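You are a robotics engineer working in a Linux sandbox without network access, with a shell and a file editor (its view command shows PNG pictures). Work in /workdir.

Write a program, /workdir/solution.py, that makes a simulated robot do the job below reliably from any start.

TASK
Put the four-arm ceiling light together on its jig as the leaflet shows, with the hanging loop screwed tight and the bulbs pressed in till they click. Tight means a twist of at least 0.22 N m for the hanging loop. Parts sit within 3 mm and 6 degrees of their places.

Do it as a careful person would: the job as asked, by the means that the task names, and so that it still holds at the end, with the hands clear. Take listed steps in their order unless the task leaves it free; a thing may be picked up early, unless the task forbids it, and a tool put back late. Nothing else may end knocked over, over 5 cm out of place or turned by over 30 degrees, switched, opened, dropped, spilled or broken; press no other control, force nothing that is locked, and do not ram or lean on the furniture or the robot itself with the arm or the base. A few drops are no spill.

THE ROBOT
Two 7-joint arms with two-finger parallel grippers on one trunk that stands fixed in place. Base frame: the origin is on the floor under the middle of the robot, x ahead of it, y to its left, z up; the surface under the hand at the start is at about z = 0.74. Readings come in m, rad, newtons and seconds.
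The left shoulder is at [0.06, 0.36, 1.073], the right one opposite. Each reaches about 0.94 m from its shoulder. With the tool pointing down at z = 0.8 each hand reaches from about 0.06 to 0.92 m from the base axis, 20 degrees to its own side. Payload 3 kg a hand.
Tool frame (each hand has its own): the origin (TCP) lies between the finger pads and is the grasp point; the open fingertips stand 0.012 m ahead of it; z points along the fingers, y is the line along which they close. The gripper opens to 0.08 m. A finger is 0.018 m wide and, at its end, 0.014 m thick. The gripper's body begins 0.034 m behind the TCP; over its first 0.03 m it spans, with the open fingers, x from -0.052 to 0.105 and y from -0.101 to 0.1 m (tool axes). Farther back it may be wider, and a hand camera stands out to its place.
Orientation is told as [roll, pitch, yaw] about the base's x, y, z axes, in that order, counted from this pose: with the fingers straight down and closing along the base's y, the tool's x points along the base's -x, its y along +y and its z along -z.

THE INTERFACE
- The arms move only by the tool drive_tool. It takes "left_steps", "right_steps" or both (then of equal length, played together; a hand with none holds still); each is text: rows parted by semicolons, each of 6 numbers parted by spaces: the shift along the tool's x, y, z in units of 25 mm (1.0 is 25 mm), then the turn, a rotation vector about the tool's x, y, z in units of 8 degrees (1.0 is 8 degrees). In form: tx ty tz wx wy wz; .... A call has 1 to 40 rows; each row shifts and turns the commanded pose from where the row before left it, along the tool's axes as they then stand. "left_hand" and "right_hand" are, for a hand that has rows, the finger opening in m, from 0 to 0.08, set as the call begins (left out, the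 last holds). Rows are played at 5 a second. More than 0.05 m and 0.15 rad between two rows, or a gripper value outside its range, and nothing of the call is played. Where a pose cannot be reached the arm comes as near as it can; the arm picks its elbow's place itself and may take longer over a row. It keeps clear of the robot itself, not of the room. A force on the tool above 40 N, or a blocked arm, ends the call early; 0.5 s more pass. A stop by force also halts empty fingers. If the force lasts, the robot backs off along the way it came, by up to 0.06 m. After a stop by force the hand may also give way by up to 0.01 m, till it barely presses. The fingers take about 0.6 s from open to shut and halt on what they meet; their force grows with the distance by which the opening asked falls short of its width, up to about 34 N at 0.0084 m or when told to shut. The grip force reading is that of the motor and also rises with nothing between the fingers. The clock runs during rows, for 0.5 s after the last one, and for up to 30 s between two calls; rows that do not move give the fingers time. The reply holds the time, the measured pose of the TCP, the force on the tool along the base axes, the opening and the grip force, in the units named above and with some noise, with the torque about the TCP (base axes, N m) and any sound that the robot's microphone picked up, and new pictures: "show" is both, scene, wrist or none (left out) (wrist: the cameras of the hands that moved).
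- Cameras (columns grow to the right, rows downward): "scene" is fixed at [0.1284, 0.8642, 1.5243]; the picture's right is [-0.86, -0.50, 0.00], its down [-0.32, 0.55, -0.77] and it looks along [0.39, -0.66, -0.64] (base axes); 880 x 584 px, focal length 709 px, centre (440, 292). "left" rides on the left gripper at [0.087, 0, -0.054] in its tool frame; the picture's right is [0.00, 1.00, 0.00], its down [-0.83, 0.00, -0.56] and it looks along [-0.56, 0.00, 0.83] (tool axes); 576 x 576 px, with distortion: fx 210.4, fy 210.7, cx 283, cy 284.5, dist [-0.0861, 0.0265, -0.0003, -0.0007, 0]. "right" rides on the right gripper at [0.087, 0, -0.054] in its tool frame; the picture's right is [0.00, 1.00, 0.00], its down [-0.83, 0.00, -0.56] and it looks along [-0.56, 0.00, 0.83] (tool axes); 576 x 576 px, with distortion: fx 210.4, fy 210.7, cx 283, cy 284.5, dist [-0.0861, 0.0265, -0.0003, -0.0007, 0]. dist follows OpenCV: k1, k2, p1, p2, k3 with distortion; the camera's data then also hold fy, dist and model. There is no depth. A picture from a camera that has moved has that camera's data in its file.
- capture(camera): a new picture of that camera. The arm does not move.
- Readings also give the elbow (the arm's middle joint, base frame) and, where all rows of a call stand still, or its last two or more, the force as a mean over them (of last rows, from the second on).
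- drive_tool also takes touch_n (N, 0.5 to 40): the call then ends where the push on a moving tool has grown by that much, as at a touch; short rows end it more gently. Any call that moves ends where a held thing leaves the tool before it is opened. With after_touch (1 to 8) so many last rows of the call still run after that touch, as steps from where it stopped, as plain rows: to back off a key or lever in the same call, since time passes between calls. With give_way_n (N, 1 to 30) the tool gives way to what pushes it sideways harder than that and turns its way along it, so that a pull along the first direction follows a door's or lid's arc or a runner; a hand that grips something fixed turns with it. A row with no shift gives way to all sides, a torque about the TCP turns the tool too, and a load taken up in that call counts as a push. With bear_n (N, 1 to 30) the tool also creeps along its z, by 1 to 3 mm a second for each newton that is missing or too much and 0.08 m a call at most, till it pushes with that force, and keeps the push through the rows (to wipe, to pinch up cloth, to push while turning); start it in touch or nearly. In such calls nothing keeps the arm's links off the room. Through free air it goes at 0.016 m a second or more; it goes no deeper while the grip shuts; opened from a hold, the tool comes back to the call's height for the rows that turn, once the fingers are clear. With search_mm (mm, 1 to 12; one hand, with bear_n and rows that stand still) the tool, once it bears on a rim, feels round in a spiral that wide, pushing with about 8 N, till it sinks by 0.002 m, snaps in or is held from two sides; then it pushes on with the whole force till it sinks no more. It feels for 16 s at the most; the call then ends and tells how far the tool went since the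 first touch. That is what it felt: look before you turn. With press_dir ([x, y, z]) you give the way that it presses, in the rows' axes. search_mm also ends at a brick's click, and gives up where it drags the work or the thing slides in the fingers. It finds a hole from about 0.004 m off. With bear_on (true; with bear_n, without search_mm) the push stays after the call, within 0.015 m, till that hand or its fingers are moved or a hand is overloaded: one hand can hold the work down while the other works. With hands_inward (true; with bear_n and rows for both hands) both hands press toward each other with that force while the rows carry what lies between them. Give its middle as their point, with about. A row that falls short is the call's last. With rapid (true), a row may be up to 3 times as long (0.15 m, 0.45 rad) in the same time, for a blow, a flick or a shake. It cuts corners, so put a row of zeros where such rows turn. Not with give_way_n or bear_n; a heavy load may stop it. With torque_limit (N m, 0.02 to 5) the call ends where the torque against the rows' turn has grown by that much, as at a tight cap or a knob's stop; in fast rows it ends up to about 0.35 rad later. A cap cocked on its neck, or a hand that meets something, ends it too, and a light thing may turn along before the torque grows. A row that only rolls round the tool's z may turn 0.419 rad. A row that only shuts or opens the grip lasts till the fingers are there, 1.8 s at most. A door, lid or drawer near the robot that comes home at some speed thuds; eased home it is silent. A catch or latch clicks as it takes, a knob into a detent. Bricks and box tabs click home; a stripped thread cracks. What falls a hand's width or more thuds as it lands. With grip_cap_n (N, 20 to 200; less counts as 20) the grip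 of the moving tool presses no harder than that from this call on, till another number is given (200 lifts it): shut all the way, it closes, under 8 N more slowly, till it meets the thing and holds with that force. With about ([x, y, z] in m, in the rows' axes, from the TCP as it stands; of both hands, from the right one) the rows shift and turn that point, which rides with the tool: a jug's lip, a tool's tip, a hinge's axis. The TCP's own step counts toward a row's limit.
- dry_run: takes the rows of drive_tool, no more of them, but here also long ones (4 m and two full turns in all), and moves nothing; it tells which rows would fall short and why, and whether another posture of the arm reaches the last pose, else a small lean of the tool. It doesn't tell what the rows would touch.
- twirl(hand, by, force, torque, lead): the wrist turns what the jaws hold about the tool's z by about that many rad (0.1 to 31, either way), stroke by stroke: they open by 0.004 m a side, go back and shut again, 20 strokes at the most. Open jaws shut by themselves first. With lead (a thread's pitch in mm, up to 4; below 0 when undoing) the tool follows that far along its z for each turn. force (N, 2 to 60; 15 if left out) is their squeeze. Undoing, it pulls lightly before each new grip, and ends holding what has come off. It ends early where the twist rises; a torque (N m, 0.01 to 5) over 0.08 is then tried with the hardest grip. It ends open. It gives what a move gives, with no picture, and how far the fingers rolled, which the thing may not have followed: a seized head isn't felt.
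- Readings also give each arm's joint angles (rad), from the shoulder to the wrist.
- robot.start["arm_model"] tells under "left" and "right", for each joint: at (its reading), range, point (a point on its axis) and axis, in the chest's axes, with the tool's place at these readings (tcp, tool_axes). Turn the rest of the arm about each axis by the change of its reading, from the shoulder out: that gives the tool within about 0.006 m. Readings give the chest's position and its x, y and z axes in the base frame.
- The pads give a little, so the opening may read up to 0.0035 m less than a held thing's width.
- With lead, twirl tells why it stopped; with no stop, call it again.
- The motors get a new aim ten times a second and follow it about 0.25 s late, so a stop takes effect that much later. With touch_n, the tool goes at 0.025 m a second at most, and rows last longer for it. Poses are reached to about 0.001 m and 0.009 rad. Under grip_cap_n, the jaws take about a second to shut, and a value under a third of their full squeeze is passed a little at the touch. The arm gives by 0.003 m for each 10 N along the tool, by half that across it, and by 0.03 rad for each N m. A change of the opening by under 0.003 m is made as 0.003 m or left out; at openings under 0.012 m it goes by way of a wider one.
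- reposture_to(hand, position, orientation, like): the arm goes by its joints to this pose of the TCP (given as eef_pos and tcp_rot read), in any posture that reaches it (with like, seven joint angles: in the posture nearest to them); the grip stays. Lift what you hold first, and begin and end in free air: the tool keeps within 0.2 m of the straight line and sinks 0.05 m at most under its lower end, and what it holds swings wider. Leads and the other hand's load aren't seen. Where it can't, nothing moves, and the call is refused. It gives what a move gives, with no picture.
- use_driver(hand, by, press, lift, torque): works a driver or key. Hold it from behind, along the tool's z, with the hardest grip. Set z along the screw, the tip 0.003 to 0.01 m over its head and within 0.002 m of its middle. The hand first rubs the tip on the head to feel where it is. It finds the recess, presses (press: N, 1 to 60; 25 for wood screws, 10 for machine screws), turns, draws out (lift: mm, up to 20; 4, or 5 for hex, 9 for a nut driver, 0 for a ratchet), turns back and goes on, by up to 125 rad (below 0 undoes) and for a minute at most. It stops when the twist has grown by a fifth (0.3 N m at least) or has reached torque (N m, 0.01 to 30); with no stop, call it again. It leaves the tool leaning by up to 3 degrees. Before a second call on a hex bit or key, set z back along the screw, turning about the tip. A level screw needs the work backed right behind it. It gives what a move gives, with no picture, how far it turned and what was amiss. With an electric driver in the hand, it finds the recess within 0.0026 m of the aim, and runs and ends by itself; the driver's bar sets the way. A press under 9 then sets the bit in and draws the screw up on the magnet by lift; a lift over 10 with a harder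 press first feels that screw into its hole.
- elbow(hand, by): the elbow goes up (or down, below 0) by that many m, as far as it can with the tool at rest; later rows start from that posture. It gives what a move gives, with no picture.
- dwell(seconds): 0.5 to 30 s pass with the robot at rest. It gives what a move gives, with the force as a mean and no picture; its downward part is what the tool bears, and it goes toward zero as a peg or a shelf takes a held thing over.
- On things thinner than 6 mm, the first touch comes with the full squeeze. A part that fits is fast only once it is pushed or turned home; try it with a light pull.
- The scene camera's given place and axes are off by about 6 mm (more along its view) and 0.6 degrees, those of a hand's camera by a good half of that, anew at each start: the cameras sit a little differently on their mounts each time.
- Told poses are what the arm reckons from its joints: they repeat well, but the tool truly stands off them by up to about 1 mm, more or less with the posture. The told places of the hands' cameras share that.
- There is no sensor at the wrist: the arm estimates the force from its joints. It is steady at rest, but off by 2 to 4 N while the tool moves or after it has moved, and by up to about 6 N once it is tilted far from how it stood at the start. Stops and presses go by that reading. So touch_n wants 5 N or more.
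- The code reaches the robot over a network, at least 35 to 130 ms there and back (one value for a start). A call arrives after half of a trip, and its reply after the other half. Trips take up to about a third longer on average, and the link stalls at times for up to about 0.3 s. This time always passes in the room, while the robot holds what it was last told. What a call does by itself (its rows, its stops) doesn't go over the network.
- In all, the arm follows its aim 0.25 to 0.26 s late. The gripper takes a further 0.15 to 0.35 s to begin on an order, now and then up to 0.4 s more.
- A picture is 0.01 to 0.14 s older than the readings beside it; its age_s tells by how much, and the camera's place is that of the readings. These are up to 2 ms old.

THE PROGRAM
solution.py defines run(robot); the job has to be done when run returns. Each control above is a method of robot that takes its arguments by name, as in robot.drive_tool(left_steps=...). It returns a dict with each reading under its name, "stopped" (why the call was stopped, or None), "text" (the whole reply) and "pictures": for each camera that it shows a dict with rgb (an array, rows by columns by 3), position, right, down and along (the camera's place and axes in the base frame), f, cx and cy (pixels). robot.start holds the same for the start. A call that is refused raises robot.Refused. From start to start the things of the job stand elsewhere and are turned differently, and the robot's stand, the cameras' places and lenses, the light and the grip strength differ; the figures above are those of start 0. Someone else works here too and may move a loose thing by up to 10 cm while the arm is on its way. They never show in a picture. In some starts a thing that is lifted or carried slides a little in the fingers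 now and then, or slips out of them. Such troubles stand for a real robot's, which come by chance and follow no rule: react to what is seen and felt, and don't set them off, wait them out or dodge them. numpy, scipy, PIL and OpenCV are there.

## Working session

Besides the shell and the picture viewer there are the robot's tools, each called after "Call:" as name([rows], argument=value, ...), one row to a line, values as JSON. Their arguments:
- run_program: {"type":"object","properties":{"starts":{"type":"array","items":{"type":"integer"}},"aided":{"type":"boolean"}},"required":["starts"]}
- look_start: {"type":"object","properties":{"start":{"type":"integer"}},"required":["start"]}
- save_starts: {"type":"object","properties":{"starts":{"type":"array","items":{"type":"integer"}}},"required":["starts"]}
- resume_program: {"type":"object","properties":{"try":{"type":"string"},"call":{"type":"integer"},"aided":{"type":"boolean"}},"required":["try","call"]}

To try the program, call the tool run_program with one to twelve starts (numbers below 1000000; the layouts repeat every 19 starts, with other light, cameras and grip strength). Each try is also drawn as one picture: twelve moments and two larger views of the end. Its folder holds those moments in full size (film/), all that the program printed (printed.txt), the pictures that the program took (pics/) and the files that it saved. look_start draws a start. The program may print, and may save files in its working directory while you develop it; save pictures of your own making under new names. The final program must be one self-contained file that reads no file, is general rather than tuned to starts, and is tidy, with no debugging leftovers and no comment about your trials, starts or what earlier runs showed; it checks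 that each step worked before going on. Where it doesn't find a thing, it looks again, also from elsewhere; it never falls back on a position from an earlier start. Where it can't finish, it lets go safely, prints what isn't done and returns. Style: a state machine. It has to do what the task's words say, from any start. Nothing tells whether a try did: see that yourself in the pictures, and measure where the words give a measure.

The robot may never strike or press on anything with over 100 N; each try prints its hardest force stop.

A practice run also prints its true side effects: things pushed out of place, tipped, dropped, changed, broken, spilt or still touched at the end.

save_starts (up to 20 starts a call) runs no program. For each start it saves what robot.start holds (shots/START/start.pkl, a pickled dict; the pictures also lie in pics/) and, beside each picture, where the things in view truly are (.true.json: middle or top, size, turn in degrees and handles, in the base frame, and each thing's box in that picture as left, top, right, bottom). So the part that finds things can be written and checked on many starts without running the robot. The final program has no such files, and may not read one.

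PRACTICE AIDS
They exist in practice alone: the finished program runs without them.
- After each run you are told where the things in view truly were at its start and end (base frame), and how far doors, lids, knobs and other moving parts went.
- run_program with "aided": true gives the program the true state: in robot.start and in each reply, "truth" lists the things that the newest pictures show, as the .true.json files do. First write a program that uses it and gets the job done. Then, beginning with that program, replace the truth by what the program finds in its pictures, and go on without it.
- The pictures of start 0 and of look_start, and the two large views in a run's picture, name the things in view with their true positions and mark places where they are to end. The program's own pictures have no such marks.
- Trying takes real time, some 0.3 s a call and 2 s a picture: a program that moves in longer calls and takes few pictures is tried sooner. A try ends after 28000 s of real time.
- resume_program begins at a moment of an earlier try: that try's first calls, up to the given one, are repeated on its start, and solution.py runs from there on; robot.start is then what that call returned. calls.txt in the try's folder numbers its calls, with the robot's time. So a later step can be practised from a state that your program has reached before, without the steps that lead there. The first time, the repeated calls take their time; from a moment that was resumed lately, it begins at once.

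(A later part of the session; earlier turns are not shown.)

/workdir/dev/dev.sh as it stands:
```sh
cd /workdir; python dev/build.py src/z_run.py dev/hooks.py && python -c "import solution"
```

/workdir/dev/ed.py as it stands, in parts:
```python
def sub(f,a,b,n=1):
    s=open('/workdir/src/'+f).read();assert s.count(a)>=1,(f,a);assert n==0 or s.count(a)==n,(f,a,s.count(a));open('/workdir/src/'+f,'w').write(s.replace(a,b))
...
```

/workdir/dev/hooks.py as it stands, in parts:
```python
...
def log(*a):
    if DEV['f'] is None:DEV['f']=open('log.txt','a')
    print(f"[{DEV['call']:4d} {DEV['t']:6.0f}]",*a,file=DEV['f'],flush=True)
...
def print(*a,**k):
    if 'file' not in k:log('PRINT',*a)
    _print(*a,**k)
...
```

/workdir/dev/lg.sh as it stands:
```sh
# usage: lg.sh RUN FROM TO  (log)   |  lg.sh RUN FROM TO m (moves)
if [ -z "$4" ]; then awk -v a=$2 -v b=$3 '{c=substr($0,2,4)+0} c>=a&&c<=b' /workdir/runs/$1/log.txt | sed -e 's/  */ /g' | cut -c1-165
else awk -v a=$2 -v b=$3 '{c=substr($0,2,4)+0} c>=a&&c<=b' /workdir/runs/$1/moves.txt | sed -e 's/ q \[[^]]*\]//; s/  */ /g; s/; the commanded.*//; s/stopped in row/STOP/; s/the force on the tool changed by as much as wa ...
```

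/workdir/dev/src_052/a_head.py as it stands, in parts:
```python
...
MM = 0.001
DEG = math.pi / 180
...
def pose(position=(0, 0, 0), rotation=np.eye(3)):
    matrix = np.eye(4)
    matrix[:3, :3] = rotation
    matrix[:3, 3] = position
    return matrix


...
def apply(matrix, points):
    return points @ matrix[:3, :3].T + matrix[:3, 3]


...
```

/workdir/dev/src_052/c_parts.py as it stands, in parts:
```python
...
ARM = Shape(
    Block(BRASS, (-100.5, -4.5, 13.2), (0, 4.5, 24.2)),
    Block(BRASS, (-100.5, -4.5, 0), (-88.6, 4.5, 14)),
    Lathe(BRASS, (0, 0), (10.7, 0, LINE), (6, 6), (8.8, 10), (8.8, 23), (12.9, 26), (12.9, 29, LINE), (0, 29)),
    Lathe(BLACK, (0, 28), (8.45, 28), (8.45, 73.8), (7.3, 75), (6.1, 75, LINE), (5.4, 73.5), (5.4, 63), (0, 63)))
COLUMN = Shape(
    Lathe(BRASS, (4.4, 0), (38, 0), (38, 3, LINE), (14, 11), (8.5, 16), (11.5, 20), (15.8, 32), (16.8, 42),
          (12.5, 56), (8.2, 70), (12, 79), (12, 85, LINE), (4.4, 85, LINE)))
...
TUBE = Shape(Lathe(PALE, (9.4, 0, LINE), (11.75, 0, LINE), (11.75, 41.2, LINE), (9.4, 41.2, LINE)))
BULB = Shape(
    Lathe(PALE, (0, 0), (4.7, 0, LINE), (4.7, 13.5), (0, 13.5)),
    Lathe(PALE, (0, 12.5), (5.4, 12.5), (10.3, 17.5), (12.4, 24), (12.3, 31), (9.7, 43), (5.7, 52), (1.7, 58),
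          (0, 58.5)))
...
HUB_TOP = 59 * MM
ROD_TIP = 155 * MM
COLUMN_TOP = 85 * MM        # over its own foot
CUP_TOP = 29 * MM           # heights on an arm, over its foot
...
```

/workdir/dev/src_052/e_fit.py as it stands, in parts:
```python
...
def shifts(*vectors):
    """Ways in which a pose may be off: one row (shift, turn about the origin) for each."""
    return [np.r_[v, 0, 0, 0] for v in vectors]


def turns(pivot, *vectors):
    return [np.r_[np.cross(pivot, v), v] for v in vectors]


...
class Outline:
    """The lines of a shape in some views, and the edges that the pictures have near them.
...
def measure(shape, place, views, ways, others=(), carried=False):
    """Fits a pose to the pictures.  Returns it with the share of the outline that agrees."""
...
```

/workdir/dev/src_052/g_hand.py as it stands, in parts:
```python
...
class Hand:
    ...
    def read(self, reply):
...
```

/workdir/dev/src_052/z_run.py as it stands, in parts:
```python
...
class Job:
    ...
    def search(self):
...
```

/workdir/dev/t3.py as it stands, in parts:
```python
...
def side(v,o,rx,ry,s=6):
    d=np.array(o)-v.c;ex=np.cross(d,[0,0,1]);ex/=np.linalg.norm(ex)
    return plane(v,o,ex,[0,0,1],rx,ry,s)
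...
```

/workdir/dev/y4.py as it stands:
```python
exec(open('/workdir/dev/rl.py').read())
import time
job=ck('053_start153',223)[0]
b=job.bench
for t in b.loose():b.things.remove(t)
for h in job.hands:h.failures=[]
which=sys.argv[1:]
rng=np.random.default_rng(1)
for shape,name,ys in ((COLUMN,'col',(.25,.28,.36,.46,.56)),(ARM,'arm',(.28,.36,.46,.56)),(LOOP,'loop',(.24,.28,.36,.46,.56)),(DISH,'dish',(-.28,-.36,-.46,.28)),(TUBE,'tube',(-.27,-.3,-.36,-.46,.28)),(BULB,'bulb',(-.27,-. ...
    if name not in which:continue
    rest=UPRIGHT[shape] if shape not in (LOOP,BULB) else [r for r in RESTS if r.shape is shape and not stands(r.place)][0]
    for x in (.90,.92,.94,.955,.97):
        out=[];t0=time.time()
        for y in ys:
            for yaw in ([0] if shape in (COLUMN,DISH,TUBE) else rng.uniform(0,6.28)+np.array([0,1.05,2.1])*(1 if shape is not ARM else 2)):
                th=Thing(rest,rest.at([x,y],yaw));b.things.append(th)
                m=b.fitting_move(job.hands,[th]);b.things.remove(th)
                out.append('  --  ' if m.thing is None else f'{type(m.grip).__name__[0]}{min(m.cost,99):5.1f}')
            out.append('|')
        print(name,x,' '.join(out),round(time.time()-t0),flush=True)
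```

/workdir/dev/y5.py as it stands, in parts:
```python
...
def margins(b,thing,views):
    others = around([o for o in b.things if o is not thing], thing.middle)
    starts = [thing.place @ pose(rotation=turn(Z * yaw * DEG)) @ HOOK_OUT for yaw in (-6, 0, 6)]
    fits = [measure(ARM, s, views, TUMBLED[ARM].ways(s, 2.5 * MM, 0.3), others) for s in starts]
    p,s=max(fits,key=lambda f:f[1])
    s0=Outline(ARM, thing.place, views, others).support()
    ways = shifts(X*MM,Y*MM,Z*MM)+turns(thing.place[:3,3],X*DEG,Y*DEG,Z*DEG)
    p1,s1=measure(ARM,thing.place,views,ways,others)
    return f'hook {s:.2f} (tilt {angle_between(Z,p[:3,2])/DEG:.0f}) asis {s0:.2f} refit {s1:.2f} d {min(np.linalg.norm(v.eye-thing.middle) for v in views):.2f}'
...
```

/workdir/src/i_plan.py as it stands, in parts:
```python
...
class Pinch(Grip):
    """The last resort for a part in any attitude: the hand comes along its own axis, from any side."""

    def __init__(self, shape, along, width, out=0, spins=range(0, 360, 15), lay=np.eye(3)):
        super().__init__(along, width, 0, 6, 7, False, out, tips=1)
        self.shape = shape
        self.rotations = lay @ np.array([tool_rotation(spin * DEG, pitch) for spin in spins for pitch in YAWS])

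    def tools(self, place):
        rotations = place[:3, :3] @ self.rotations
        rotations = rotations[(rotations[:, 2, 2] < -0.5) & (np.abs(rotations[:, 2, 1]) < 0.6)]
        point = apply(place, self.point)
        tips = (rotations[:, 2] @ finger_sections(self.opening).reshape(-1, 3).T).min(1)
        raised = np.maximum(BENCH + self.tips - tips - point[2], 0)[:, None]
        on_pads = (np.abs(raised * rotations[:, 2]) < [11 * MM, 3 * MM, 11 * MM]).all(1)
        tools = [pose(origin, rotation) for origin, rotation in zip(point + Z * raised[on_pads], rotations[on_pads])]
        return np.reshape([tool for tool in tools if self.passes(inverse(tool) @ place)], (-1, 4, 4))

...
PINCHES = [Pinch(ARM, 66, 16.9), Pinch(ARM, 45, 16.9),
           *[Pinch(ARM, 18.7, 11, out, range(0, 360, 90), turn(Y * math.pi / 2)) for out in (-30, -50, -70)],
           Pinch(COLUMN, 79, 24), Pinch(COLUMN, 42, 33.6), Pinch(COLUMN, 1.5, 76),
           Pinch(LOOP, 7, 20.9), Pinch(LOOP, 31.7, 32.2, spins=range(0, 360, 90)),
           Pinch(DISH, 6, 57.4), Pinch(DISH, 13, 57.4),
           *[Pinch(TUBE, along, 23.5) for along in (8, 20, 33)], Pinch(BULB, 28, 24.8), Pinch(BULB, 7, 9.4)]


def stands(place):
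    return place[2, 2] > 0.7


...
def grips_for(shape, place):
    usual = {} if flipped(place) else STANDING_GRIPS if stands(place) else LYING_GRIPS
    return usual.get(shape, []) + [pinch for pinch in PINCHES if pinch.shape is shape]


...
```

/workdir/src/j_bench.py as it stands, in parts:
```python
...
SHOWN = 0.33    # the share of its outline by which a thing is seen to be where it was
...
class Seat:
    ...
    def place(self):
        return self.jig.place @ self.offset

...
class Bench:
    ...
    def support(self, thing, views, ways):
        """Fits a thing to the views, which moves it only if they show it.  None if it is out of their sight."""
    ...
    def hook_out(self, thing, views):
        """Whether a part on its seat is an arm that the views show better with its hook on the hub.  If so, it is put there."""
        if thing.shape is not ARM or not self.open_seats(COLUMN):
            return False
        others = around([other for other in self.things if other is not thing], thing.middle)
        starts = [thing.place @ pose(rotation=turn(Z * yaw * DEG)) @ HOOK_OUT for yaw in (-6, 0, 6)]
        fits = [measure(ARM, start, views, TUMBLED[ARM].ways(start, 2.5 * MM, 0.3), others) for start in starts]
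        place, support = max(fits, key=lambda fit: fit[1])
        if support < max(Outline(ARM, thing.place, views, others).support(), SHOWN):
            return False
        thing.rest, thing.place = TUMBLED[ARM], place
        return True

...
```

```bash
cd /workdir && cp -r src dev/src_053 && cat > dev/e1.py <<'E'
exec(open('/workdir/dev/ed.py').read())
sub('j_bench.py','''        if support < max(Outline(ARM, thing.place, views, others).support(), SHOWN):
''','''        _, seated = measure(ARM, thing.place, views, shifts(X * MM, Y * MM, Z * MM) + turns(thing.middle, Z * DEG), others)
        if support < max(seated, SHOWN):
''')
sub('i_plan.py','''    """The last resort for a part in any attitude: the hand comes along its own axis, from any side."""

    def __init__(self, shape, along, width, out=0, spins=range(0, 360, 15), lay=np.eye(3)):
        super().__init__(along, width, 0, 6, 7, False, out, tips=1)
        self.shape = shape
''','''    """The last resort for a part in any attitude: the hand comes along its own axis, from any side.

    short: by how much it stops short, to hold the part with the ends of its pads."""

    def __init__(self, shape, along, width, out=0, spins=range(0, 360, 15), lay=np.eye(3), short=0):
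        super().__init__(along, width, 0, 6, 7 + short / 4, False, out, tips=1)
        self.shape, self.short = shape, short * MM
''')
sub('i_plan.py','''(rotations[:, 2, 2] < -0.5) &''','''(rotations[:, 2, 2] < -0.49) &''')
sub('i_plan.py','''        tools = [pose(origin, rotation) for origin, rotation in zip(point + Z * raised[on_pads], rotations[on_pads])]
''','''        origins = point + Z * raised - self.short * rotations[:, :, 2]
        tools = [pose(origin, rotation) for origin, rotation in zip(origins[on_pads], rotations[on_pads])]
''')
sub('i_plan.py','''Pinch(BULB, 28, 24.8), Pinch(BULB, 7, 9.4)]
''','''Pinch(BULB, 28, 24.8), Pinch(BULB, 7, 9.4)]
FAR = 0.88      # from this far ahead on, the arm can reach a part in few attitudes only
FAR_PINCHES = [Pinch(shape, along, width, spins=range(0, 360, 4), short=short) for short in (4, 8)
               for shape, along, width in ((ARM, 66, 16.9), (COLUMN, 79, 24), (TUBE, 33, 23.5))]
''')
sub('i_plan.py','''    return usual.get(shape, []) + [pinch for pinch in PINCHES if pinch.shape is shape]
''','''    pinches = PINCHES + FAR_PINCHES * (stands(place) and apply(place, shape.middle)[0] > FAR - shape.radius)
    return usual.get(shape, []) + [pinch for pinch in pinches if pinch.shape is shape]
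''')
sub('i_plan.py','''FAR_PINCHES * (stands(place) and apply(place, shape.middle)[0] > FAR - shape.radius)''','''(FAR_PINCHES if stands(place) and place[0, 3] > FAR else [])''')
E
python dev/e1.py && sed -i 's/ways = shifts(X\*MM,Y\*MM,Z\*MM)+turns(thing.place\[:3,3\],X\*DEG,Y\*DEG,Z\*DEG)/ways = shifts(X*MM,Y*MM,Z*MM)+turns(thing.middle,Z*DEG)/' dev/y5.py && python dev/y5.py; cat dev/env.py | head -20
sed -i 's/^    if name not in which:continue/    if name not in which:continue\n    if shape is ARM:b.things.remove(b.seats[0].part);b.seats[0].part=None/' dev/y4.py
(timeout 500 python dev/y4.py col dish tube > dev/o1 2>&1 &) ; timeout 500 python dev/y4.py arm > dev/o2 2>&1; sleep 20; cat dev/o1 dev/o2
```

```text
hook 0.36 (tilt 11) asis 0.35 refit 0.59 d 0.18
hook 0.30 (tilt 16) asis 0.47 refit 0.63 d 0.18
hook 0.28 (tilt 14) asis 0.62 refit 0.68 d 0.57
hook 0.41 (tilt 12) asis 0.49 refit 0.62 d 0.22
047_start120 116 hook 0.69 (tilt 14) asis 0.37 refit 0.56 d 0.16
047_start121 91 hook 0.51 (tilt 18) asis 0.24 refit 0.36 d 0.14
047_start122 110 hook 0.72 (tilt 15) asis 0.25 refit 0.33 d 0.14
047_start122 211 hook 0.75 (tilt 14) asis 0.16 refit 0.23 d 0.15
047_start123 117 hook 0.48 (tilt 18) asis 0.21 refit 0.31 d 0.12
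import glob,pickle,time,sys,os,json
for _f in sorted(glob.glob('/workdir/src/[a-y]_*.py')): exec(compile(open(_f).read(),_f,'exec'))
from PIL import Image,ImageDraw
np.set_printoptions(precision=2,suppress=True,linewidth=200)
def tool_of(r,side):
    a=r[side+'_tcp_rot'];return pose(r[side+'_eef_pos'],tool_rotation(a[2],a[1],a[0]))
def survey(n,cal=True):
    st,o=pickle.load(open(glob.glob(f'/workdir/runs/00[567]_start{n}/survey.pkl')[0],'rb'))
    cf=f'/workdir/dev/cal{n}.pkl';C=pickle.load(open(cf,'rb')) if cal and os.path.exists(cf) else {}
    vs={s:[View(r['pictures'][s],tool_of(r,s),r[s+'_width'],C[s] if C else np.eye(4)) for r in o if r['side']==s] for s in SIDES}
    T={}
    for r in [st]+o:
        for t in r['truth']:T[(t['name'],tuple(np.round(t['centre'],2)))]=t
    return st,vs,list(T.values())
def truth_pose(t):
    c=np.array(t['centre']);y=t['yaw']*DEG;k=t['name'].split()[1]
    if k=='arm':return k,pose(np.r_[(c+level(y)*0.04375)[:2],BENCH],turn(Z*y))
    if k=='bulb':
        R=turn(Z*(y-math.pi/2))@turn(Y*t['tilt']*DEG);return k,pose(c-R[:,2]*.028,R)
    return k,pose(np.r_[c[:2],BENCH])
col 0.9 G  1.3 | G  0.9 | G  0.8 | G  0.8 | G  1.1 | 2
col 0.92 G  1.8 | G  1.3 | G  1.0 | G  1.1 | G  1.2 | 2
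col 0.94 G  7.8 | G  2.9 | G  1.1 | G  1.2 | G  2.5 | 3
col 0.955 P 28.1 | P 26.5 | G 17.3 | G 17.5 |   --   | 7
col 0.97   --   |   --   | P 26.9 |   --   |   --   | 5
dish 0.9 G  6.0 | G  0.7 | G  0.8 | G  1.4 | 10
dish 0.92 D  9.3 | G  1.3 | G  1.1 | G  6.0 | 18
dish 0.94 D 11.2 | G  1.8 | G  8.8 | D 27.8 | 16
arm 0.9 G  1.5 G  4.5 G  1.8 | G  2.6 G  1.2 G  1.7 | G  1.8 G  1.2 G  1.7 | G  3.1 G  1.5 G  1.3 | 6
arm 0.92 G  1.6 G  1.9   --   | G  0.9 G  1.6 G  3.0 | G  1.8 G  2.9 G  1.2 | G  1.3 G  1.8 G  5.3 | 10
arm 0.94 G 16.6 G  5.9 G  3.5 | G 19.6 G  1.3 G  1.6 | G  1.8 G  4.8 G 16.3 | G 16.7   --     --   | 13
arm 0.955 G  2.2 P 10.5   --   | P 12.0   --   G 16.7 | G  3.0 G 16.7   --   | G 17.2   --     --   | 14
arm 0.97   --   G 17.7   --   | G 16.8 P 12.5 G 29.3 |   --   G 16.8   --   |   --   G 17.4   --   | 11
```

```bash
cd /workdir && cat dev/dr.sh; cat dev/resume.txt; grep -n "resume" dev/hooks.py; cat dev/o1
```

```text
grep "MOVE\|NOTE found\|PRINT" runs/$1/log.txt | sed 's/  */ /g' | cut -c1-130; grep -B1 "'touch_n': 15" runs/$1/moves.txt | sed -e 's/ q \[[^]]*\]//; s/  */ /g; s/; the commanded.*//; s/stopped in row/STOP/; s/the force on the tool changed by as much as was asked/touch/; s/drive //' | grep -v '^--'
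049_start131
190:        folder=open('/workdir/dev/resume.txt').read().split()[0]
col 0.9 G  1.3 | G  0.9 | G  0.8 | G  0.8 | G  1.1 | 2
col 0.92 G  1.8 | G  1.3 | G  1.0 | G  1.1 | G  1.2 | 2
col 0.94 G  7.8 | G  2.9 | G  1.1 | G  1.2 | G  2.5 | 3
col 0.955 P 28.1 | P 26.5 | G 17.3 | G 17.5 |   --   | 7
col 0.97   --   |   --   | P 26.9 |   --   |   --   | 5
dish 0.9 G  6.0 | G  0.7 | G  0.8 | G  1.4 | 10
dish 0.92 D  9.3 | G  1.3 | G  1.1 | G  6.0 | 18
dish 0.94 D 11.2 | G  1.8 | G  8.8 | D 27.8 | 16
dish 0.955 D 11.9 | D 11.4 |   --   |   --   | 16
```

```bash
cd /workdir && sed -n 180,215p dev/hooks.py; echo 053_start153 > dev/resume.txt; echo "dict(until=800)" > dev/faults.txt; sh dev/dev.sh; sed -n 155,160p runs/053_start153/calls.txt | cut -c1-150
```

```text
    for t in r[0] if len(known)>1 else []:log('NOTE found',SN[t.shape],t.middle*1e3,round(t.score,2),vs_truth(t.shape,t.place))
    return r
_print=print
def print(*a,**k):
    if 'file' not in k:log('PRINT',*a)
    _print(*a,**k)
def run(robot):
    cv2.setNumThreads(1);robot=DEV['robot']=Spy(robot);DEV['t']=robot.start['time']
    if robot.start['time']>0:
        import glob
        folder=open('/workdir/dev/resume.txt').read().split()[0]
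        f,=glob.glob(f"/workdir/runs/{folder}*/ck/*_{robot.start['time']:.1f}.ck")
        job,state,DEV['call']=load(open(f,'rb').read(),robot)
        robot.start['arm_model']=pickle.load(open('/workdir/shots/0/start.pkl','rb'))['arm_model']
        for k,v in Job(robot).__dict__.items():job.__dict__.setdefault(k,v)
        job.bench.open_to_the_end=set(job.bench.open_to_the_end);job.bench.__dict__.setdefault('hints',[]);job.move and job.move.__dict__.setdefault('missed',None)
        for t in job.bench.things:
            if t.rest in TUMBLED.values():t.place=right_way_up(t.shape,t.place)
        job.run(state)
    else:Job(robot).run()
    log('END real %.0f cpu %.0f mem %d'%(time.time()-DEV['t0'],time.process_time(),resource.getrusage(0).ru_maxrss/1024))
2901 lines
155 522.9 s drive_tool
156 530.1 s drive_tool
157 531.1 s drive_tool
158 537.2 s drive_tool
159 538.2 s drive_tool
160 545.2 s drive_tool
```

Call:
resume_program(try="053_start153", call=157, aided=true)

```text
start 153: the program ran to its end; ended at 921 s after 144 calls; force stops 0; side effects: none; picture: runs/054_start153/film.png
truly, at the start (base frame, m): light arm middle [0.659, 0.405, 0.777], turned -70.0 degrees; glass dish middle [0.874, -0.3, 0.747], turned 152.0 degrees; candle tube middle [0.525, -0.041, 0.76], turned -148.0 degrees; light arm middle [0.493, 0.126, 0.777], turned 60.0 degrees; glass dish middle [0.61, 0.012, 0.747], turned -150.0 degrees; candle tube middle [0.634, -0.076, 0.76], turned 45.0 degrees; light arm middle [0.808, 0.076, 0.777], turned 87.0 degrees; glass dish middle [0.694, -0.074, 0.747], turned -88.0 degrees; candle tube middle [0.821, -0.46, 0.76], turned 125.0 degrees; light arm middle [0.63, 0.135, 0.777], turned 137.0 degrees; glass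 dish middle [0.48, -0.314, 0.747], turned -100.0 degrees; candle tube middle [0.525, -0.158, 0.76], turned -66.0 degrees; brass column middle [0.892, 0.288, 0.783], turned 174.0 degrees; candle bulb middle [0.567, -0.421, 0.752], turned -165.0 degrees; candle bulb middle [0.665, -0.179, 0.752], turned 72.0 degrees; candle bulb middle [0.57, -0.233, 0.752], turned -58.0 degrees
truly, at the end (base frame, m): light arm middle [0.75, -0.02, 0.812], turned -45.0 degrees; glass dish middle [0.874, -0.3, 0.747], turned 152.0 degrees; candle tube middle [0.525, -0.041, 0.76], turned -148.0 degrees; light arm middle [0.649, -0.019, 0.812], turned -136.0 degrees; glass dish middle [0.478, 0.281, 0.747], turned -150.0 degrees; candle tube middle [0.78, -0.219, 0.76], turned -15.0 degrees; light arm middle [0.75, 0.08, 0.812], turned 45.0 degrees; glass dish middle [0.638, -0.319, 0.747], turned -179.0 degrees; candle tube middle [0.821, -0.46, 0.76], turned 125.0 degrees; light arm middle [0.651, 0.081, 0.812], turned 134.0 degrees; glass dish middle [0.48, -0.314, 0.747], turned -100.0 degrees; candle tube middle [0.525, -0.158, 0.76], turned -66.0 degrees; brass column middle [0.7, 0.03, 0.841], turned 120.0 degrees; candle bulb middle [0.567, -0.421, 0.752], turned -165.0 degrees; candle bulb middle [0.665, -0.179, 0.752], turned 72.0 degrees; candle bulb middle [0.57, -0.233, 0.752], turned -58.0 degrees
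```

```bash
cd /workdir && sh dev/lg.sh 054_start153 155 310 | grep -v settle | cut -c1-170 | head -90; cat dev/o1 | tail -7
```

```text
[ 157 531] SEARCH
[ 163 554] support COLUMN [891.7 287.4 782.5] 0.08 ERR [-62.3 32.4 -0.5] tilt 0.0/0
[ 163 554] NOTE found COLUMN [953.2 255.1 782.5] 0.56 ERR [-0.8 0.1 -0.5] tilt 0.0/0
[ 163 554] missing {} cal 2 cpu 3.3
[ 163 554] CHOOSE
[ 163 554] MOVE left COLUMN [953.2 255.1 782.5] cost 11.7 PINCH [ 0. 0. 79.] z [0.87, 0.0, -0.5] -> ASIDE [760. 300. 740.] 1.00 None cpu 1.6
[ 163 554] APPROACH
[ 166 575] support COLUMN [953.2 254.3 782.5] 0.62 ERR [-0.8 -0.7 -0.5] tilt 0.0/0
[ 166 575] GRASP
[ 168 580] lower gap 0.8 xy [-0.7 0.8] F [ 2.6 -0.7 -0.5] 
[ 169 581] grip w 22.1
[ 171 585] CARRY
[ 173 595] SET_DOWN
[ 174 596] hold True sup 0.75 moved [-0.4 0.3 0.2] [ 0.1 0.1 -0. ] ERR [-1. -0.6 -0.4] tilt 0.3/0
[ 176 600] lower gap 3.7 xy [0.1 0.5] F [ 2.3 -2.4 1. ] stop
[ 179 604] support COLUMN [760.4 300.5 782.5] 0.75 ERR [-0.6 -0.5 -0.5] tilt 0.0/0
[ 179 604] CHOOSE
[ 179 604] MOVE left COLUMN [760.4 300.5 782.5] cost 0.3 along 79 aside 0 skew 0 pitch 0 open 38 yaw -135 -> SEAT [701.4 29.5 799. ] cpu 0.7
[ 179 604] APPROACH
[ 182 617] support COLUMN [761.1 300.5 782.5] 0.68 ERR [ 0.1 -0.5 -0.5] tilt 0.0/0
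[ 182 617] GRASP
[ 184 623] lower gap 0.7 xy [0.1 0.2] F [-0.6 -0.5 0.2] 
[ 185 624] grip w 23.4
[ 186 625] CARRY
[ 187 631] INSERT
[ 188 632] hold True sup 0.70 moved [ 0.3 1. -0. ] [-0. 0.6 0. ] ERR [-0.2 -1.4 0.2] tilt 0.8/0
[ 188 632] seat sup 0.40 moved [-1. 0.2 -0. ] [0. 0. 0.] [700.3 29.7 799. ]
[ 189 635] lower gap 0.5 xy [0.2 0.3] F [ 0.9 -1.7 -1.8] 
[ 190 636] hold True sup 0.70 moved [-0.3 -0.3 0.4] [ 0.2 -0.1 0. ] ERR [-0.8 -0.8 -0.3] tilt 0.5/1
[ 190 636] seat sup 0.42 moved [-1.3 0.3 -0. ] [0. 0. 0.1] [700. 29.8 799. ]
[ 191 638] lower gap -0.2 xy [0.3 0.5] F [-0.1 -1.2 -2.2] 
[ 192 644] lower gap 3.7 xy [-1. -1.] F [ 0.1 0.1 -0.7] stop
[ 192 644] RELEASE
[ 195 648] seat sup 0.40 moved [-1.4 0.1 -0.1] [0. 0. 0.1] [700. 29.6 798.9]
[ 195 648] support COLUMN [699.7 29.1 841.1] 0.63 ERR [-0.3 -0.9 -0.9] tilt 0.5/0
[ 195 648] CHOOSE
[ 195 648] MOVE left LOOP [732.8 499.5 747.1] cost 0.3 along 10 aside 0 skew 0 pitch 45 open 35 yaw -93 -> SEAT [701.4 29.5 890.5] cpu 0.1
[ 195 648] APPROACH
[ 197 659] support LOOP [733.4 499.1 746.9] 0.58 
[ 197 659] GRASP
[ 199 664] lower gap 0.3 xy [0.3 0.7] F [-2. 0.3 -2.2] 
[ 200 665] grip w 20.2
[ 201 667] CARRY
[ 203 678] INSERT
[ 204 678] hold True sup 0.63 moved [ 0.6 0.7 -0.4] [-0.7 0.3 -0.5] 
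[ 204 678] seat sup 0.59 moved [-1.5 -0.6 0.3] [ 0. 0. -0.] [699.9 28.9 890.8]
[ 206 682] lower gap -0.6 xy [0.1 0.3] F [ 0.5 -2.7 -0.5] 
[ 207 683] hold True sup 0.66 moved [ 0.4 -0.1 -0.2] [-0.5 -0.1 -0.3] 
[ 207 683] seat sup 0.57 moved [-1.5 -0.5 0.2] [0. 0. 0.] [699.8 29. 890.7]
[ 208 684] lower gap 0.3 xy [ 0.4 -0.8] F [ 0.8 -2.5 -0.8] 
[ 209 686] lower gap 3.3 xy [0.5 0.9] F [ 0.4 -2.3 1.4] stop
[ 209 686] RELEASE
[ 212 690] seat sup 0.61 moved [-1.4 -0.5 0.3] [0. 0. 0.] [700. 29. 890.8]
[ 212 690] support LOOP [700.1 28.9 913.9] 0.5 
[ 212 690] CHOOSE
[ 212 690] SCREW
[ 223 744] lower gap -0.4 xy [-0.6 0.9] F [ 0. -1.1 0.7] 
[ 224 745] grip w 5.4
[ 229 757] grip w 5.4
[ 234 769] grip w 5.4
[ 239 780] grip w 5.4
[ 244 792] grip w 5.4
[ 249 806] grip w 5.4
[ 254 818] grip w 5.4
[ 259 829] grip w 5.4
[ 264 842] grip w 5.4
[ 269 855] grip w 5.4
[ 274 868] grip w 5.4
[ 279 879] grip w 5.4
[ 284 892] grip w 5.1
[ 285 895] ! ['stopped in row 8 (right hand): the torque grew by the amount asked; the commanded pose is now the measured one']
[ 286 896] ! ['stopped in row 2 (right hand): the torque grew by the amount asked; the commanded pose is now the measured one']
[ 287 897] ! ['stopped in row 2 (right hand): the torque grew by the amount asked; the commanded pose is now the measured one']
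[ 287 897] TIGHTEN
[ 301 921] NOTE tight True idle -0.04
[ 301 921] CHOOSE
[ 301 921] END real 430 cpu 17 mem 174
dish 0.955 D 11.9 | D 11.4 |   --   |   --   | 16
dish 0.97   --   |   --   |   --   |   --   | 3
tube 0.9 G  7.3 | G  0.8 | G  0.5 | G  0.7 | G  1.2 | 3
tube 0.92 P 10.4 | G  1.4 | G  1.2 | G  1.0 | G  2.6 | 3
tube 0.94 P 12.4 | G  7.6 | G  1.1 | G  4.1 | P 11.8 | 6
tube 0.955   --   |   --   | P 11.3 | P 12.7 |   --   | 5
tube 0.97   --   |   --   |   --   |   --   |   --   | 4
```

```bash
cd /workdir && for d in runs/053_start*; do python - "$d" <<'E'
import sys,re
L=open(sys.argv[1]+'/log.txt').read().split('\n')
out=[];on=False
for i,l in enumerate(L):
    if 'MOVE' in l:
        on='LOOP' in l
        if on:out.append('|'+re.search(r'along.*?pitch \S+|PINCH|DRAG',l)[0].replace('aside 0 skew 0 ','')+(' SEAT' if 'SEAT' in l else ' ASIDE'))
    if on and 'SCREW' in l:on=False
    if on and 'grip w' in l:out.append(l.split('] ')[1])
    if on and 'RELEASE' in l:out.append('gap %s'%re.search(r'gap (\S+)',L[i-1])[1] if 'gap' in L[i-1] else L[i-1])
    if 'PRINT' in l:out.append(l.split('PRINT')[1])
    if 'tight' in l and 'NOTE' in l:out.append(l.split('NOTE')[1])
print(sys.argv[1][5:],*out)
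E
done; python dev/sum.py 053 | grep -v "^     \|^   >" | cut -c1-200
```

```text
053_start152 |along 10 pitch 45 SEAT     grip w 20.2 gap 3.5  tight True idle -0.11  The light is put together.
053_start153  The arm slipped out of the fingers.  Not done: 1 x column not fitted; 1 x hanging loop not fitted; 4 x dish not fitted; 4 x candle tube not fitted; 4 x bulb not fitted; the hanging loop is not tight.
053_start154 |along 10 pitch 45 SEAT     grip w 20.1 gap 3.5  tight True idle 0.08  The light is put together.
053_start155 |along 10 pitch 45 ASIDE     grip w 20.4 |along 10 pitch 45 SEAT     grip w 20.4 gap 3.7  tight True idle -0.05  The light is put together.
053_start156 |PINCH ASIDE     grip w 18.6 |along 10 pitch 45 SEAT     grip w 20.2 gap 3.4  tight True idle -0.11  The light is put together.
053_start157 |along 10 pitch 45 SEAT     grip w 20.4 gap 3.3  tight True idle 0.14  The light is put together.
053_start158 |DRAG ASIDE |along 10 pitch 45 SEAT     grip w 20.1 gap 3.4  tight True idle 0.05  The light is put together.
053_start159 |along 10 pitch 45 SEAT     grip w 20.1 gap 3.5  tight True idle -0.16  The light is put together.
== 053_start152 22 moves 4 aside 4 snaps [ 535   1643] END real 1135 cpu 140 mem 299
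== 053_start153 9 moves 3 aside 0 snaps [ 230    854] END real 587 cpu 113 mem 297
== 053_start154 23 moves 5 aside 4 snaps [ 639   1936] END real 1345 cpu 171 mem 292
== 053_start155 25 moves 7 aside 4 snaps [ 594   1755] END real 1175 cpu 140 mem 293
== 053_start156 22 moves 3 aside 4 snaps [ 568   1814] END real 1204 cpu 128 mem 303
== 053_start157 24 moves 5 aside 4 snaps [ 614   1895] END real 1250 cpu 141 mem 299
== 053_start158 23 moves 3 aside 4 snaps [ 602   1844] END real 1213 cpu 135 mem 296
== 053_start159 23 moves 5 aside 4 snaps [ 596   1780] END real 1198 cpu 141 mem 299
```

```bash
cd /workdir && cat src/d_view.py src/e_fit.py; python dev/build.py; python -m pyflakes solution.py 2>&1 | head; awk 'length>130' solution.py | wc -l
```

```text
# ---------------------------------------------------------------- pictures

FAR = np.float32(9)


def sigmoid(x):
    return 0.5 + 0.5 * np.tanh(0.5 * x)


def blur(image, sigma):
    return cv2.GaussianBlur(image, (0, 0), sigma)


def sample(image, uv, how=cv2.INTER_LINEAR):
    """The image at any array of (column, row) positions."""
    flat = uv.reshape(-1, 2)
    padded = np.zeros((len(flat) // 1024 + 1, 1024, 2), np.float32)
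    padded.reshape(-1, 2)[:len(flat)] = flat
    values = cv2.remap(image, padded, None, how, borderMode=cv2.BORDER_CONSTANT)
    return values.reshape(-1, *image.shape[2:])[:len(flat)].reshape(*uv.shape[:-1], *image.shape[2:])


class View:
    """One picture of a hand camera, with the pose of the tool at that time."""

    def __init__(self, picture, tool, opening, mount):
        self.rgb = np.asarray(picture["rgb"], np.uint8)
        left, _, right = np.linalg.svd(np.array([picture[k] for k in ("right", "down", "along")]).T)
        self.told = pose(picture["position"], left @ right)
        self.focal = np.array([picture["f"], picture.get("fy", picture["f"])])
        self.centre = np.array([picture["cx"], picture["cy"]])
        self.lens = np.array(picture.get("dist", np.zeros(5)), float)
        self.tool, self.opening = tool, opening
        self.remount(mount)

    def remount(self, mount):
        """Corrects the camera's told place by the calibration of its mount."""
        self.frame = self.told @ mount
        self.eye = self.frame[:3, 3]
        self.clear = self.past_the_hand()

    def project(self, points):
        q = (points - self.eye.astype(points.dtype)) @ self.frame[:3, :3].astype(points.dtype)
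        depth = np.maximum(q[..., 2], 1e-3)
        x, y = q[..., 0] / depth, q[..., 1] / depth
        k1, k2, p1, p2, k3 = self.lens.tolist()
        r2 = np.minimum(x * x + y * y, 6)
        gain = 1 + r2 * (k1 + r2 * (k2 + r2 * k3))
        u = x * gain + 2 * p1 * x * y + p2 * (r2 + 2 * x * x)
        v = y * gain + 2 * p2 * x * y + p1 * (r2 + 2 * y * y)
        return np.stack([u * float(self.focal[0]) + float(self.centre[0]),
                         v * float(self.focal[1]) + float(self.centre[1])], -1)

    def rays(self, uv):
        camera = np.array([[self.focal[0], 0, self.centre[0]], [0, self.focal[1], self.centre[1]], [0, 0, 1]])
        flat = cv2.undistortPointsIter(uv.reshape(-1, 1, 2).astype(float), camera, self.lens, None, None,
                                       (cv2.TERM_CRITERIA_COUNT, 25, 0))[:, 0]
        return unit(np.c_[flat, np.ones(len(flat))] @ self.frame[:3, :3].T).reshape(*uv.shape[:-1], 3)

    def past_the_hand(self):
        """Mask of the pixels that the hand itself leaves free."""
        height, width = self.rgb.shape[:2]
        edge = self.project(apply(self.tool, np.array([[0.029, y, -0.032] for y in np.linspace(-0.1, 0.1, 21)])))
        hand = np.zeros((height, width), np.uint8)
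        cv2.fillPoly(hand, [np.int32(np.vstack([edge, [[2 * width, 2 * height], [-width, 2 * height]]]))], 1)
        hand[:2], hand[:, :2], hand[:, -2:] = 1, 1, 1
        for finger in self.project(apply(self.tool, finger_sections(self.opening))):
            for corners in np.concatenate([finger[:-1], finger[1:]], 1):
                cv2.fillConvexPoly(hand, cv2.convexHull(np.int32(np.round(corners))), 1)
        return 1 - cv2.dilate(hand, np.ones((3, 3)))

    def shows(self, uv):
        return sample(self.clear, uv, cv2.INTER_NEAREST) > 0

    def free_depth(self, things, alike=(BRASS, BLACK, PALE, WOOD), margin=2.5 * MM):
        """How far each pixel sees before it meets one of the things; 0 on the hand and on the colours given."""
        depth = self.clear.astype(np.float32) * FAR
        for thing in things:
            points = apply(thing.place, thing.shape.points)
            away, uv = np.linalg.norm(points - self.eye, axis=1), np.rint(self.project(points)).astype(int)
            inside = ((uv >= 0) & (uv < depth.shape[::-1])).all(1)
            if inside.any():
                size = min(15, math.ceil(margin * self.focal[0] / away.mean()))
                reach = np.where(np.isin(thing.shape.colours, alike), 0, away + 2 * margin).astype(np.float32)
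                dots = np.full_like(depth, FAR)
                np.minimum.at(dots, (uv[inside, 1], uv[inside, 0]), reach[inside])
                depth = np.minimum(depth, cv2.erode(dots, np.ones((2 * size + 1,) * 2)))
        return depth

    def against_bench(self):
        """Brightness, redness and yellowness of each pixel against the bare bench round it."""
        logs = np.log(blur(self.rgb.astype(np.float32), 0.7) + 6)
        red, green, blue = cv2.split(logs)
        tones = cv2.merge([(red + green) / 2, red - green, green - blue])
        small = np.ascontiguousarray(tones[2::4, 2::4])
        rows, columns = np.mgrid[2:tones.shape[0]:4, 2:tones.shape[1]:4]
        ray = self.rays(np.stack([columns, rows], -1))
        spot = self.eye + ray * ((BENCH - self.eye[2]) / np.minimum(ray[..., 2], -1e-3))[..., None]
        over = (self.clear[2::4, 2::4] > 0) & (np.abs(spot[..., 0] - 0.62) < 0.34) & (np.abs(spot[..., 1]) < 0.7)
        wooden = over & (small[..., 1] + small[..., 2] > 0.3)
        known = small[wooden] if wooden.sum() > 50 else small.reshape(-1, 3)
        usual = np.median(known[known[:, 0] >= np.percentile(known[:, 0], 30)], 0)
        bench = np.broadcast_to(usual, small.shape)
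        for _ in range(3):
            off = (small - bench) / np.float32([0.45, 0.05, 0.08])
            weight = np.exp(-0.5 * (off * off).sum(-1, keepdims=True)) * self.clear[2::4, 2::4, None]
            bench = (blur(small * weight, 7) + 0.02 * usual) / (blur(weight, 7)[..., None] + 0.02)
        return tones - cv2.resize(bench, tones.shape[1::-1])

    def colours(self):
        """How surely (0 to 255) each pixel is brass, black, pale, or of any colour but that of wood."""
        bright, red, yellow = cv2.split(self.against_bench())
        brass = sigmoid((yellow - 0.8 * red - 0.1) / 0.02)
        black = sigmoid((-bright - 0.62) / 0.08)
        grey = sigmoid((-yellow - red - 0.09) / 0.02)
        foreign = np.maximum.reduce([grey, sigmoid((red - 0.3) / 0.02), brass * sigmoid((bright + 0.9) / 0.08)])
        return np.uint8(cv2.merge([brass, black, grey * (1 - brass) * (1 - black), foreign]) * 255)


def calibrate(views):
    """Where a hand camera truly sits on its mount, or None if the pictures do not tell.

    Specks of the bench must fall on the same spot in all views."""
    told = np.array([view.told for view in views])

    def mount_of(x):
        return pose(x[:3], turn(x[3:]))

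    def on_bench(x, which, rays):
        frames = (told @ mount_of(x))[which]
        down = np.einsum("nij,nj->ni", frames[:, :3, :3], rays)
        return frames[:, :2, 3] + down[:, :2] * ((BENCH - frames[:, 2, 3]) / down[:, 2])[:, None]

    def misfit(x):
        gaps = on_bench(x, first, rays) - on_bench(x, second, partners)
        return np.r_[gaps.ravel(), 0.03 * x] / MM

    x = np.zeros(6)
    for cell, reach in ((1.5 * MM, 18), (1.0 * MM, 4)):
        first, second, rays, partners = matched_specks(views, cell, reach)
        if len(first) < 40:
            return None
        for scale in (4, 1.2, 0.4):
            x = least_squares(misfit, x, loss="cauchy", f_scale=scale, x_scale=MM).x
        for view in views:
            view.remount(mount_of(x))
    return mount_of(x) if np.median(np.abs(misfit(x))) < 0.8 else None


def matched_specks(views, cell, reach, half=8):
    """Pairs of views, with their rays (camera axes) to the same speck of the bench."""
    grid = np.stack(np.meshgrid(np.arange(0.25, 1.0, cell), np.arange(-0.7, 0.7, cell), [BENCH], indexing="ij"), -1)
    grid = grid[:, :, 0].astype(np.float32)
    maps = []
    for view in views:
        uv = view.project(grid)
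        tones = sample(view.against_bench(), uv, cv2.INTER_CUBIC)
        soft = blur(tones, 2 * MM / cell)
        steep = np.hypot(grid[..., 0] - view.eye[0], grid[..., 1] - view.eye[1]) < 1.35 * (view.eye[2] - BENCH)
        bare = steep & view.shows(uv) & view.shows(uv + [0, 15])
        bare &= (soft[..., 0] > -0.6) & (np.abs(soft[..., 1]) < 0.06) & (np.abs(soft[..., 2]) < 0.14)
        grain = blur(tones[..., 0], 1.2 * MM / cell) - blur(tones[..., 0], 4 * MM / cell)
        maps.append((grain, cv2.erode(bare.astype(np.uint8), np.ones((2 * half + 5,) * 2))))
    pairs, span = [], half + reach
    for i, (grain, bare) in enumerate(maps):
        inner = np.pad(bare[span:-span, span:-span], span)
        specks = cv2.goodFeaturesToTrack(grain, 60, 0.02, 12, mask=inner, blockSize=7)
        for c, r in ([] if specks is None else specks[:, 0].astype(int)):
            patch = grain[r - half:r + half + 1, c - half:c + half + 1]
            for j, (other, other_bare) in enumerate(maps):
                if j == i or not other_bare[r, c]:
                    continue
                area = other[r - span:r + span + 1, c - span:c + span + 1]
                peak = sharp_peak(cv2.matchTemplate(area, patch, cv2.TM_CCOEFF_NORMED))
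                if peak is not None:
                    spots = grid[r, c], grid[r, c] + np.r_[(peak - reach) * cell, 0]
                    pairs.append((i, j, *[apply(inverse(views[k].frame), p) for k, p in zip((i, j), spots)]))
    return [np.array(column) for column in zip(*pairs)] if pairs else [[]] * 4


def sharp_peak(score):
    """Row and column, to a fraction, of a match that is good and sharp in both directions."""
    r, c = np.unravel_index(score.argmax(), score.shape)
    if score[r, c] < 0.75 or min(r, c) == 0 or max(r, c) == len(score) - 1:
        return None
    s = score[r - 1:r + 2, c - 1:c + 2].astype(float)
    cross = (s[2, 2] + s[0, 0] - s[2, 0] - s[0, 2]) / 4
    bend = -np.array([[s[2, 1] + s[0, 1] - 2 * s[1, 1], cross], [cross, s[1, 2] + s[1, 0] - 2 * s[1, 1]]])
    if np.linalg.eigvalsh(bend)[0] < 0.02:
        return None
    return np.linalg.solve(bend, [(s[2, 1] - s[0, 1]) / 2, (s[1, 2] - s[1, 0]) / 2]) + [r, c]


# ------------------------------------------------- measuring by the outline

def shifts(*vectors):
    """Ways in which a pose may be off: one row (shift, turn about the origin) for each."""
    return [np.r_[v, 0, 0, 0] for v in vectors]


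def turns(pivot, *vectors):
    return [np.r_[np.cross(pivot, v), v] for v in vectors]


def moved(matrix, twist):
    pivot = matrix[:3, 3]
    return shifted(turned_about(matrix, twist[3:], pivot), twist[:3] + np.cross(twist[3:], pivot))


class Outline:
    """The lines of a shape in some views, and the edges that the pictures have near them.

    For a carried shape the pose is told in the tool frame."""

    STEP = 0.25     # pixels between the samples across a line

    def __init__(self, shape, place, views, others=(), carried=False):
        self.sights = []
        for view in views:
            carrier = view.tool if carried else np.eye(4)
            frame = carrier @ place
            away = np.linalg.norm(apply(frame, shape.middle) - view.eye)
            points, tangents = shape.outline(apply(inverse(frame), view.eye), np.clip(away / 110, MM, 3 * MM))
            points, tangents = apply(frame, points), tangents @ frame[:3, :3].T
            seen = view.shows(view.project(points))
            for other, other_place in others:
                back = inverse(other_place)
                seen[seen] = ~other.hides(apply(back, points[seen]), apply(back, view.eye), 0.3 * MM)
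            if seen.any():
                points, uv = points[seen], view.project(points[seen])
                along = unit(view.project(points + tangents[seen] * 1e-4) - uv)
                across = along[:, ::-1] * [1, -1]
                gain = np.stack([((view.project(points + axis * 1e-5) - uv) * across).sum(1) / 1e-5
                                 for axis in carrier[:3, :3].T], 1)
                lever = np.c_[gain, np.cross(apply(inverse(carrier), points), gain)]
                self.sights.append((view, uv, along, across, lever))
        self.levers = np.vstack([np.zeros((0, 6))] + [sight[-1] for sight in self.sights])

    def edges(self, reach):
        """For each sample, the strength (0 to 1) of the edges at each offset, and their exact offsets."""
        ticks = np.arange(-round(reach / self.STEP) - 3, round(reach / self.STEP) + 4) * self.STEP
        strengths, offsets = [], []
        for view, uv, along, across, _ in self.sights:
            spots = uv[:, None] + ticks[:, None] * across[:, None]
            before, middle, after = (sample(view.rgb, spots + k * along[:, None], cv2.INTER_CUBIC).astype(np.float32)
                                     for k in (-0.9, 0, 0.9))
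            colour = (before + middle + after) / 3
            rise = np.linalg.norm(colour[:, 4:] - colour[:, :-4], axis=-1)
            slant = np.linalg.norm(after - before, axis=-1)[:, 3:-3] / 1.8
            faint = 4 + 0.07 * colour.mean(-1)[:, 3:-3]
            low, top, high = rise[:, :-2], rise[:, 1:-1], rise[:, 2:]
            peak = (top >= low) & (top > high) & view.shows(spots[:, 3:-3])
            strengths.append(peak * top ** 2 / (top ** 2 + faint ** 2 + 2 * slant ** 2))
            offsets.append(ticks[3:-3] + self.STEP * peak * 0.5 * (low - high) / np.minimum(low + high - 2 * top, -1e-6))
        return np.vstack(strengths), np.vstack(offsets)

    def best_match(self, ways):
        """The amounts of the given ways of moving that bring most lines onto edges."""
        slopes = self.levers @ ways.T
        reach = float(np.clip(2.2 * np.percentile(np.linalg.norm(slopes, axis=1), 90), 2, 24))
        strength, _ = self.edges(reach)
        rows, middle = np.arange(len(slopes)), strength.shape[1] // 2
        chance = np.random.default_rng(0)
        tries, scatter = np.zeros((1, len(ways))), 1.1
        for width in (max(reach / 6, 1.0), max(reach / 12, 0.8), 0.7, 0.6):
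            wide = cv2.GaussianBlur(strength.astype(np.float32), (0, 1), width / self.STEP) * width / self.STEP * 2.5
            wide = np.pad(np.minimum(wide, 1), ((0, 0), (1, 1)))
            tries = np.repeat(tries, 600 // len(tries), 0)
            tries = tries + scatter * chance.standard_normal(tries.shape)
            columns = np.clip(np.rint(tries @ slopes.T / self.STEP) + middle + 1, 0, wide.shape[1] - 1).astype(int)
            scores = wide[rows, columns].mean(1) - 0.006 * (tries ** 2).sum(1)
            tries, scatter = tries[np.argsort(-scores)[:12]], scatter * 0.35
        return tries[0]

    def nearest_edges(self, reach):
        strength, offset = self.edges(reach)
        chosen = np.arange(len(offset)), (strength * np.exp(-0.5 * (offset / (0.6 * reach)) ** 2)).argmax(1)
        return strength[chosen], offset[chosen]

    def support(self):
        """The share of the lines that lie on an edge."""
        if len(self.levers) < 12:
            return 0.0
        strength, offset = self.nearest_edges(1.5)
        return float(np.mean(strength * np.exp(-0.5 * (offset / 0.7) ** 2)))


def measure(shape, place, views, ways, others=(), carried=False):
    """Fits a pose to the pictures.  Returns it with the share of the outline that agrees."""
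    ways, gone = np.array(ways), np.zeros(len(ways))
    for reach in (None, 2.5, 1.5, 1.5):
        outline = Outline(shape, place, views, others, carried)
        if len(outline.levers) < 12:
            return place, 0.0
        if reach is None:
            step = outline.best_match(ways)
        else:
            slopes, step = outline.levers @ ways.T, np.zeros(len(ways))
            strength, offset = outline.nearest_edges(reach)
            for _ in range(6):
                weight = strength / (1 + ((offset - slopes @ step) / (0.3 * reach)) ** 2)
                step = np.linalg.solve(slopes.T @ (slopes * weight[:, None]) + 1.5 * np.eye(len(ways)),
                                       slopes.T @ (weight * offset) - 1.5 * gone)
        place, gone = moved(place, step @ ways), gone + step
    return place, Outline(shape, place, views, others, carried).support()
2697 lines
python3.13: No module named pyflakes
0
```

```bash
cd /workdir && python - <<'E'
exec(open('/workdir/dev/ed.py').read())
sub('i_plan.py','FAR = 0.88      # from','OUTLYING = 0.88     # from')
sub('i_plan.py','place[0, 3] > FAR else','place[0, 3] > OUTLYING else')
E
python dev/build.py; cat > dev/lint.py <<'E'
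import ast,collections,re
s=open('/workdir/solution.py').read();t=ast.parse(s)
names=collections.Counter()
for n in t.body:
    if isinstance(n,(ast.FunctionDef,ast.ClassDef)):names[n.name]+=1
    elif isinstance(n,ast.Assign):
        for x in n.targets:
            for y in ast.walk(x):
                if isinstance(y,ast.Name) and isinstance(y.ctx,ast.Store):names[y.id]+=1
    elif isinstance(n,(ast.Import,ast.ImportFrom)):
        for a in n.names:names[a.asname or a.name]+=1
print('dup',[k for k,v in names.items() if v>1])
used=collections.Counter(n.id for n in ast.walk(t) if isinstance(n,ast.Name) and isinstance(n.ctx,ast.Load))
print('unused',[k for k in names if not used[k]])
attrs=collections.Counter(n.attr for n in ast.walk(t) if isinstance(n,ast.Attribute) and isinstance(n.ctx,ast.Load))
for c in t.body:
    if isinstance(c,ast.ClassDef):
        for f in c.body:
            if isinstance(f,ast.FunctionDef) and not attrs[f.name] and not f.name.startswith('__') and c.name!='Job':print('unused method',c.name,f.name)
print('unused attr',{n.attr for n in ast.walk(t) if isinstance(n,ast.Attribute) and isinstance(n.ctx,ast.Store) and not attrs[n.attr]})
for f in ast.walk(t):
    if isinstance(f,ast.FunctionDef):
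        st={n.id for n in ast.walk(f) if isinstance(n,ast.Name) and isinstance(n.ctx,ast.Store)}|{a.arg for a in f.args.args}
        ld={n.id for n in ast.walk(f) if isinstance(n,ast.Name) and isinstance(n.ctx,ast.Load)}
        if st-ld-{'_','self'}:print('local',f.name,st-ld-{'_','self'})
print([l for l in s.split('\n') if re.search(r'truth|open\(|pickle|trial|debug|TODO|start \d',l)])
print('max line',max(map(len,s.split('\n'))))
E
python dev/lint.py; grep -n "FAR\b\|OUTLYING\|FAR_" solution.py
```

```text
2697 lines
dup []
unused ['ROD_TIP', 'run']
unused attr set()
local edges {'eye'}
local trouble {'terrain', 'tool'}
local trouble {'thing'}
[]
max line 129
358:FAR = np.float32(9)
432:        depth = self.clear.astype(np.float32) * FAR
440:                dots = np.full_like(depth, FAR)
1582:OUTLYING = 0.88     # from this far ahead on, the arm can reach a part in few attitudes only
1583:FAR_PINCHES = [Pinch(shape, along, width, spins=range(0, 360, 4), short=short) for short in (4, 8)
1597:    pinches = PINCHES + (FAR_PINCHES if stands(place) and place[0, 3] > OUTLYING else [])
```

```bash
cd /workdir && grep -n ROD_TIP dev/hooks.py src/*.py; python - <<'E'
exec(open('/workdir/dev/ed.py').read())
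sub('c_parts.py','ROD_TIP = 155 * MM\n','')
E
echo "{}" > dev/faults.txt; python dev/build.py; python dev/lint.py; python -c "import solution"; rm -rf dev/src_055; cp -r src dev/src_055
```

```text
src/c_parts.py:52:ROD_TIP = 155 * MM
2696 lines
dup []
unused ['run']
unused attr set()
local edges {'eye'}
local trouble {'tool', 'terrain'}
local trouble {'thing'}
[]
max line 129
```

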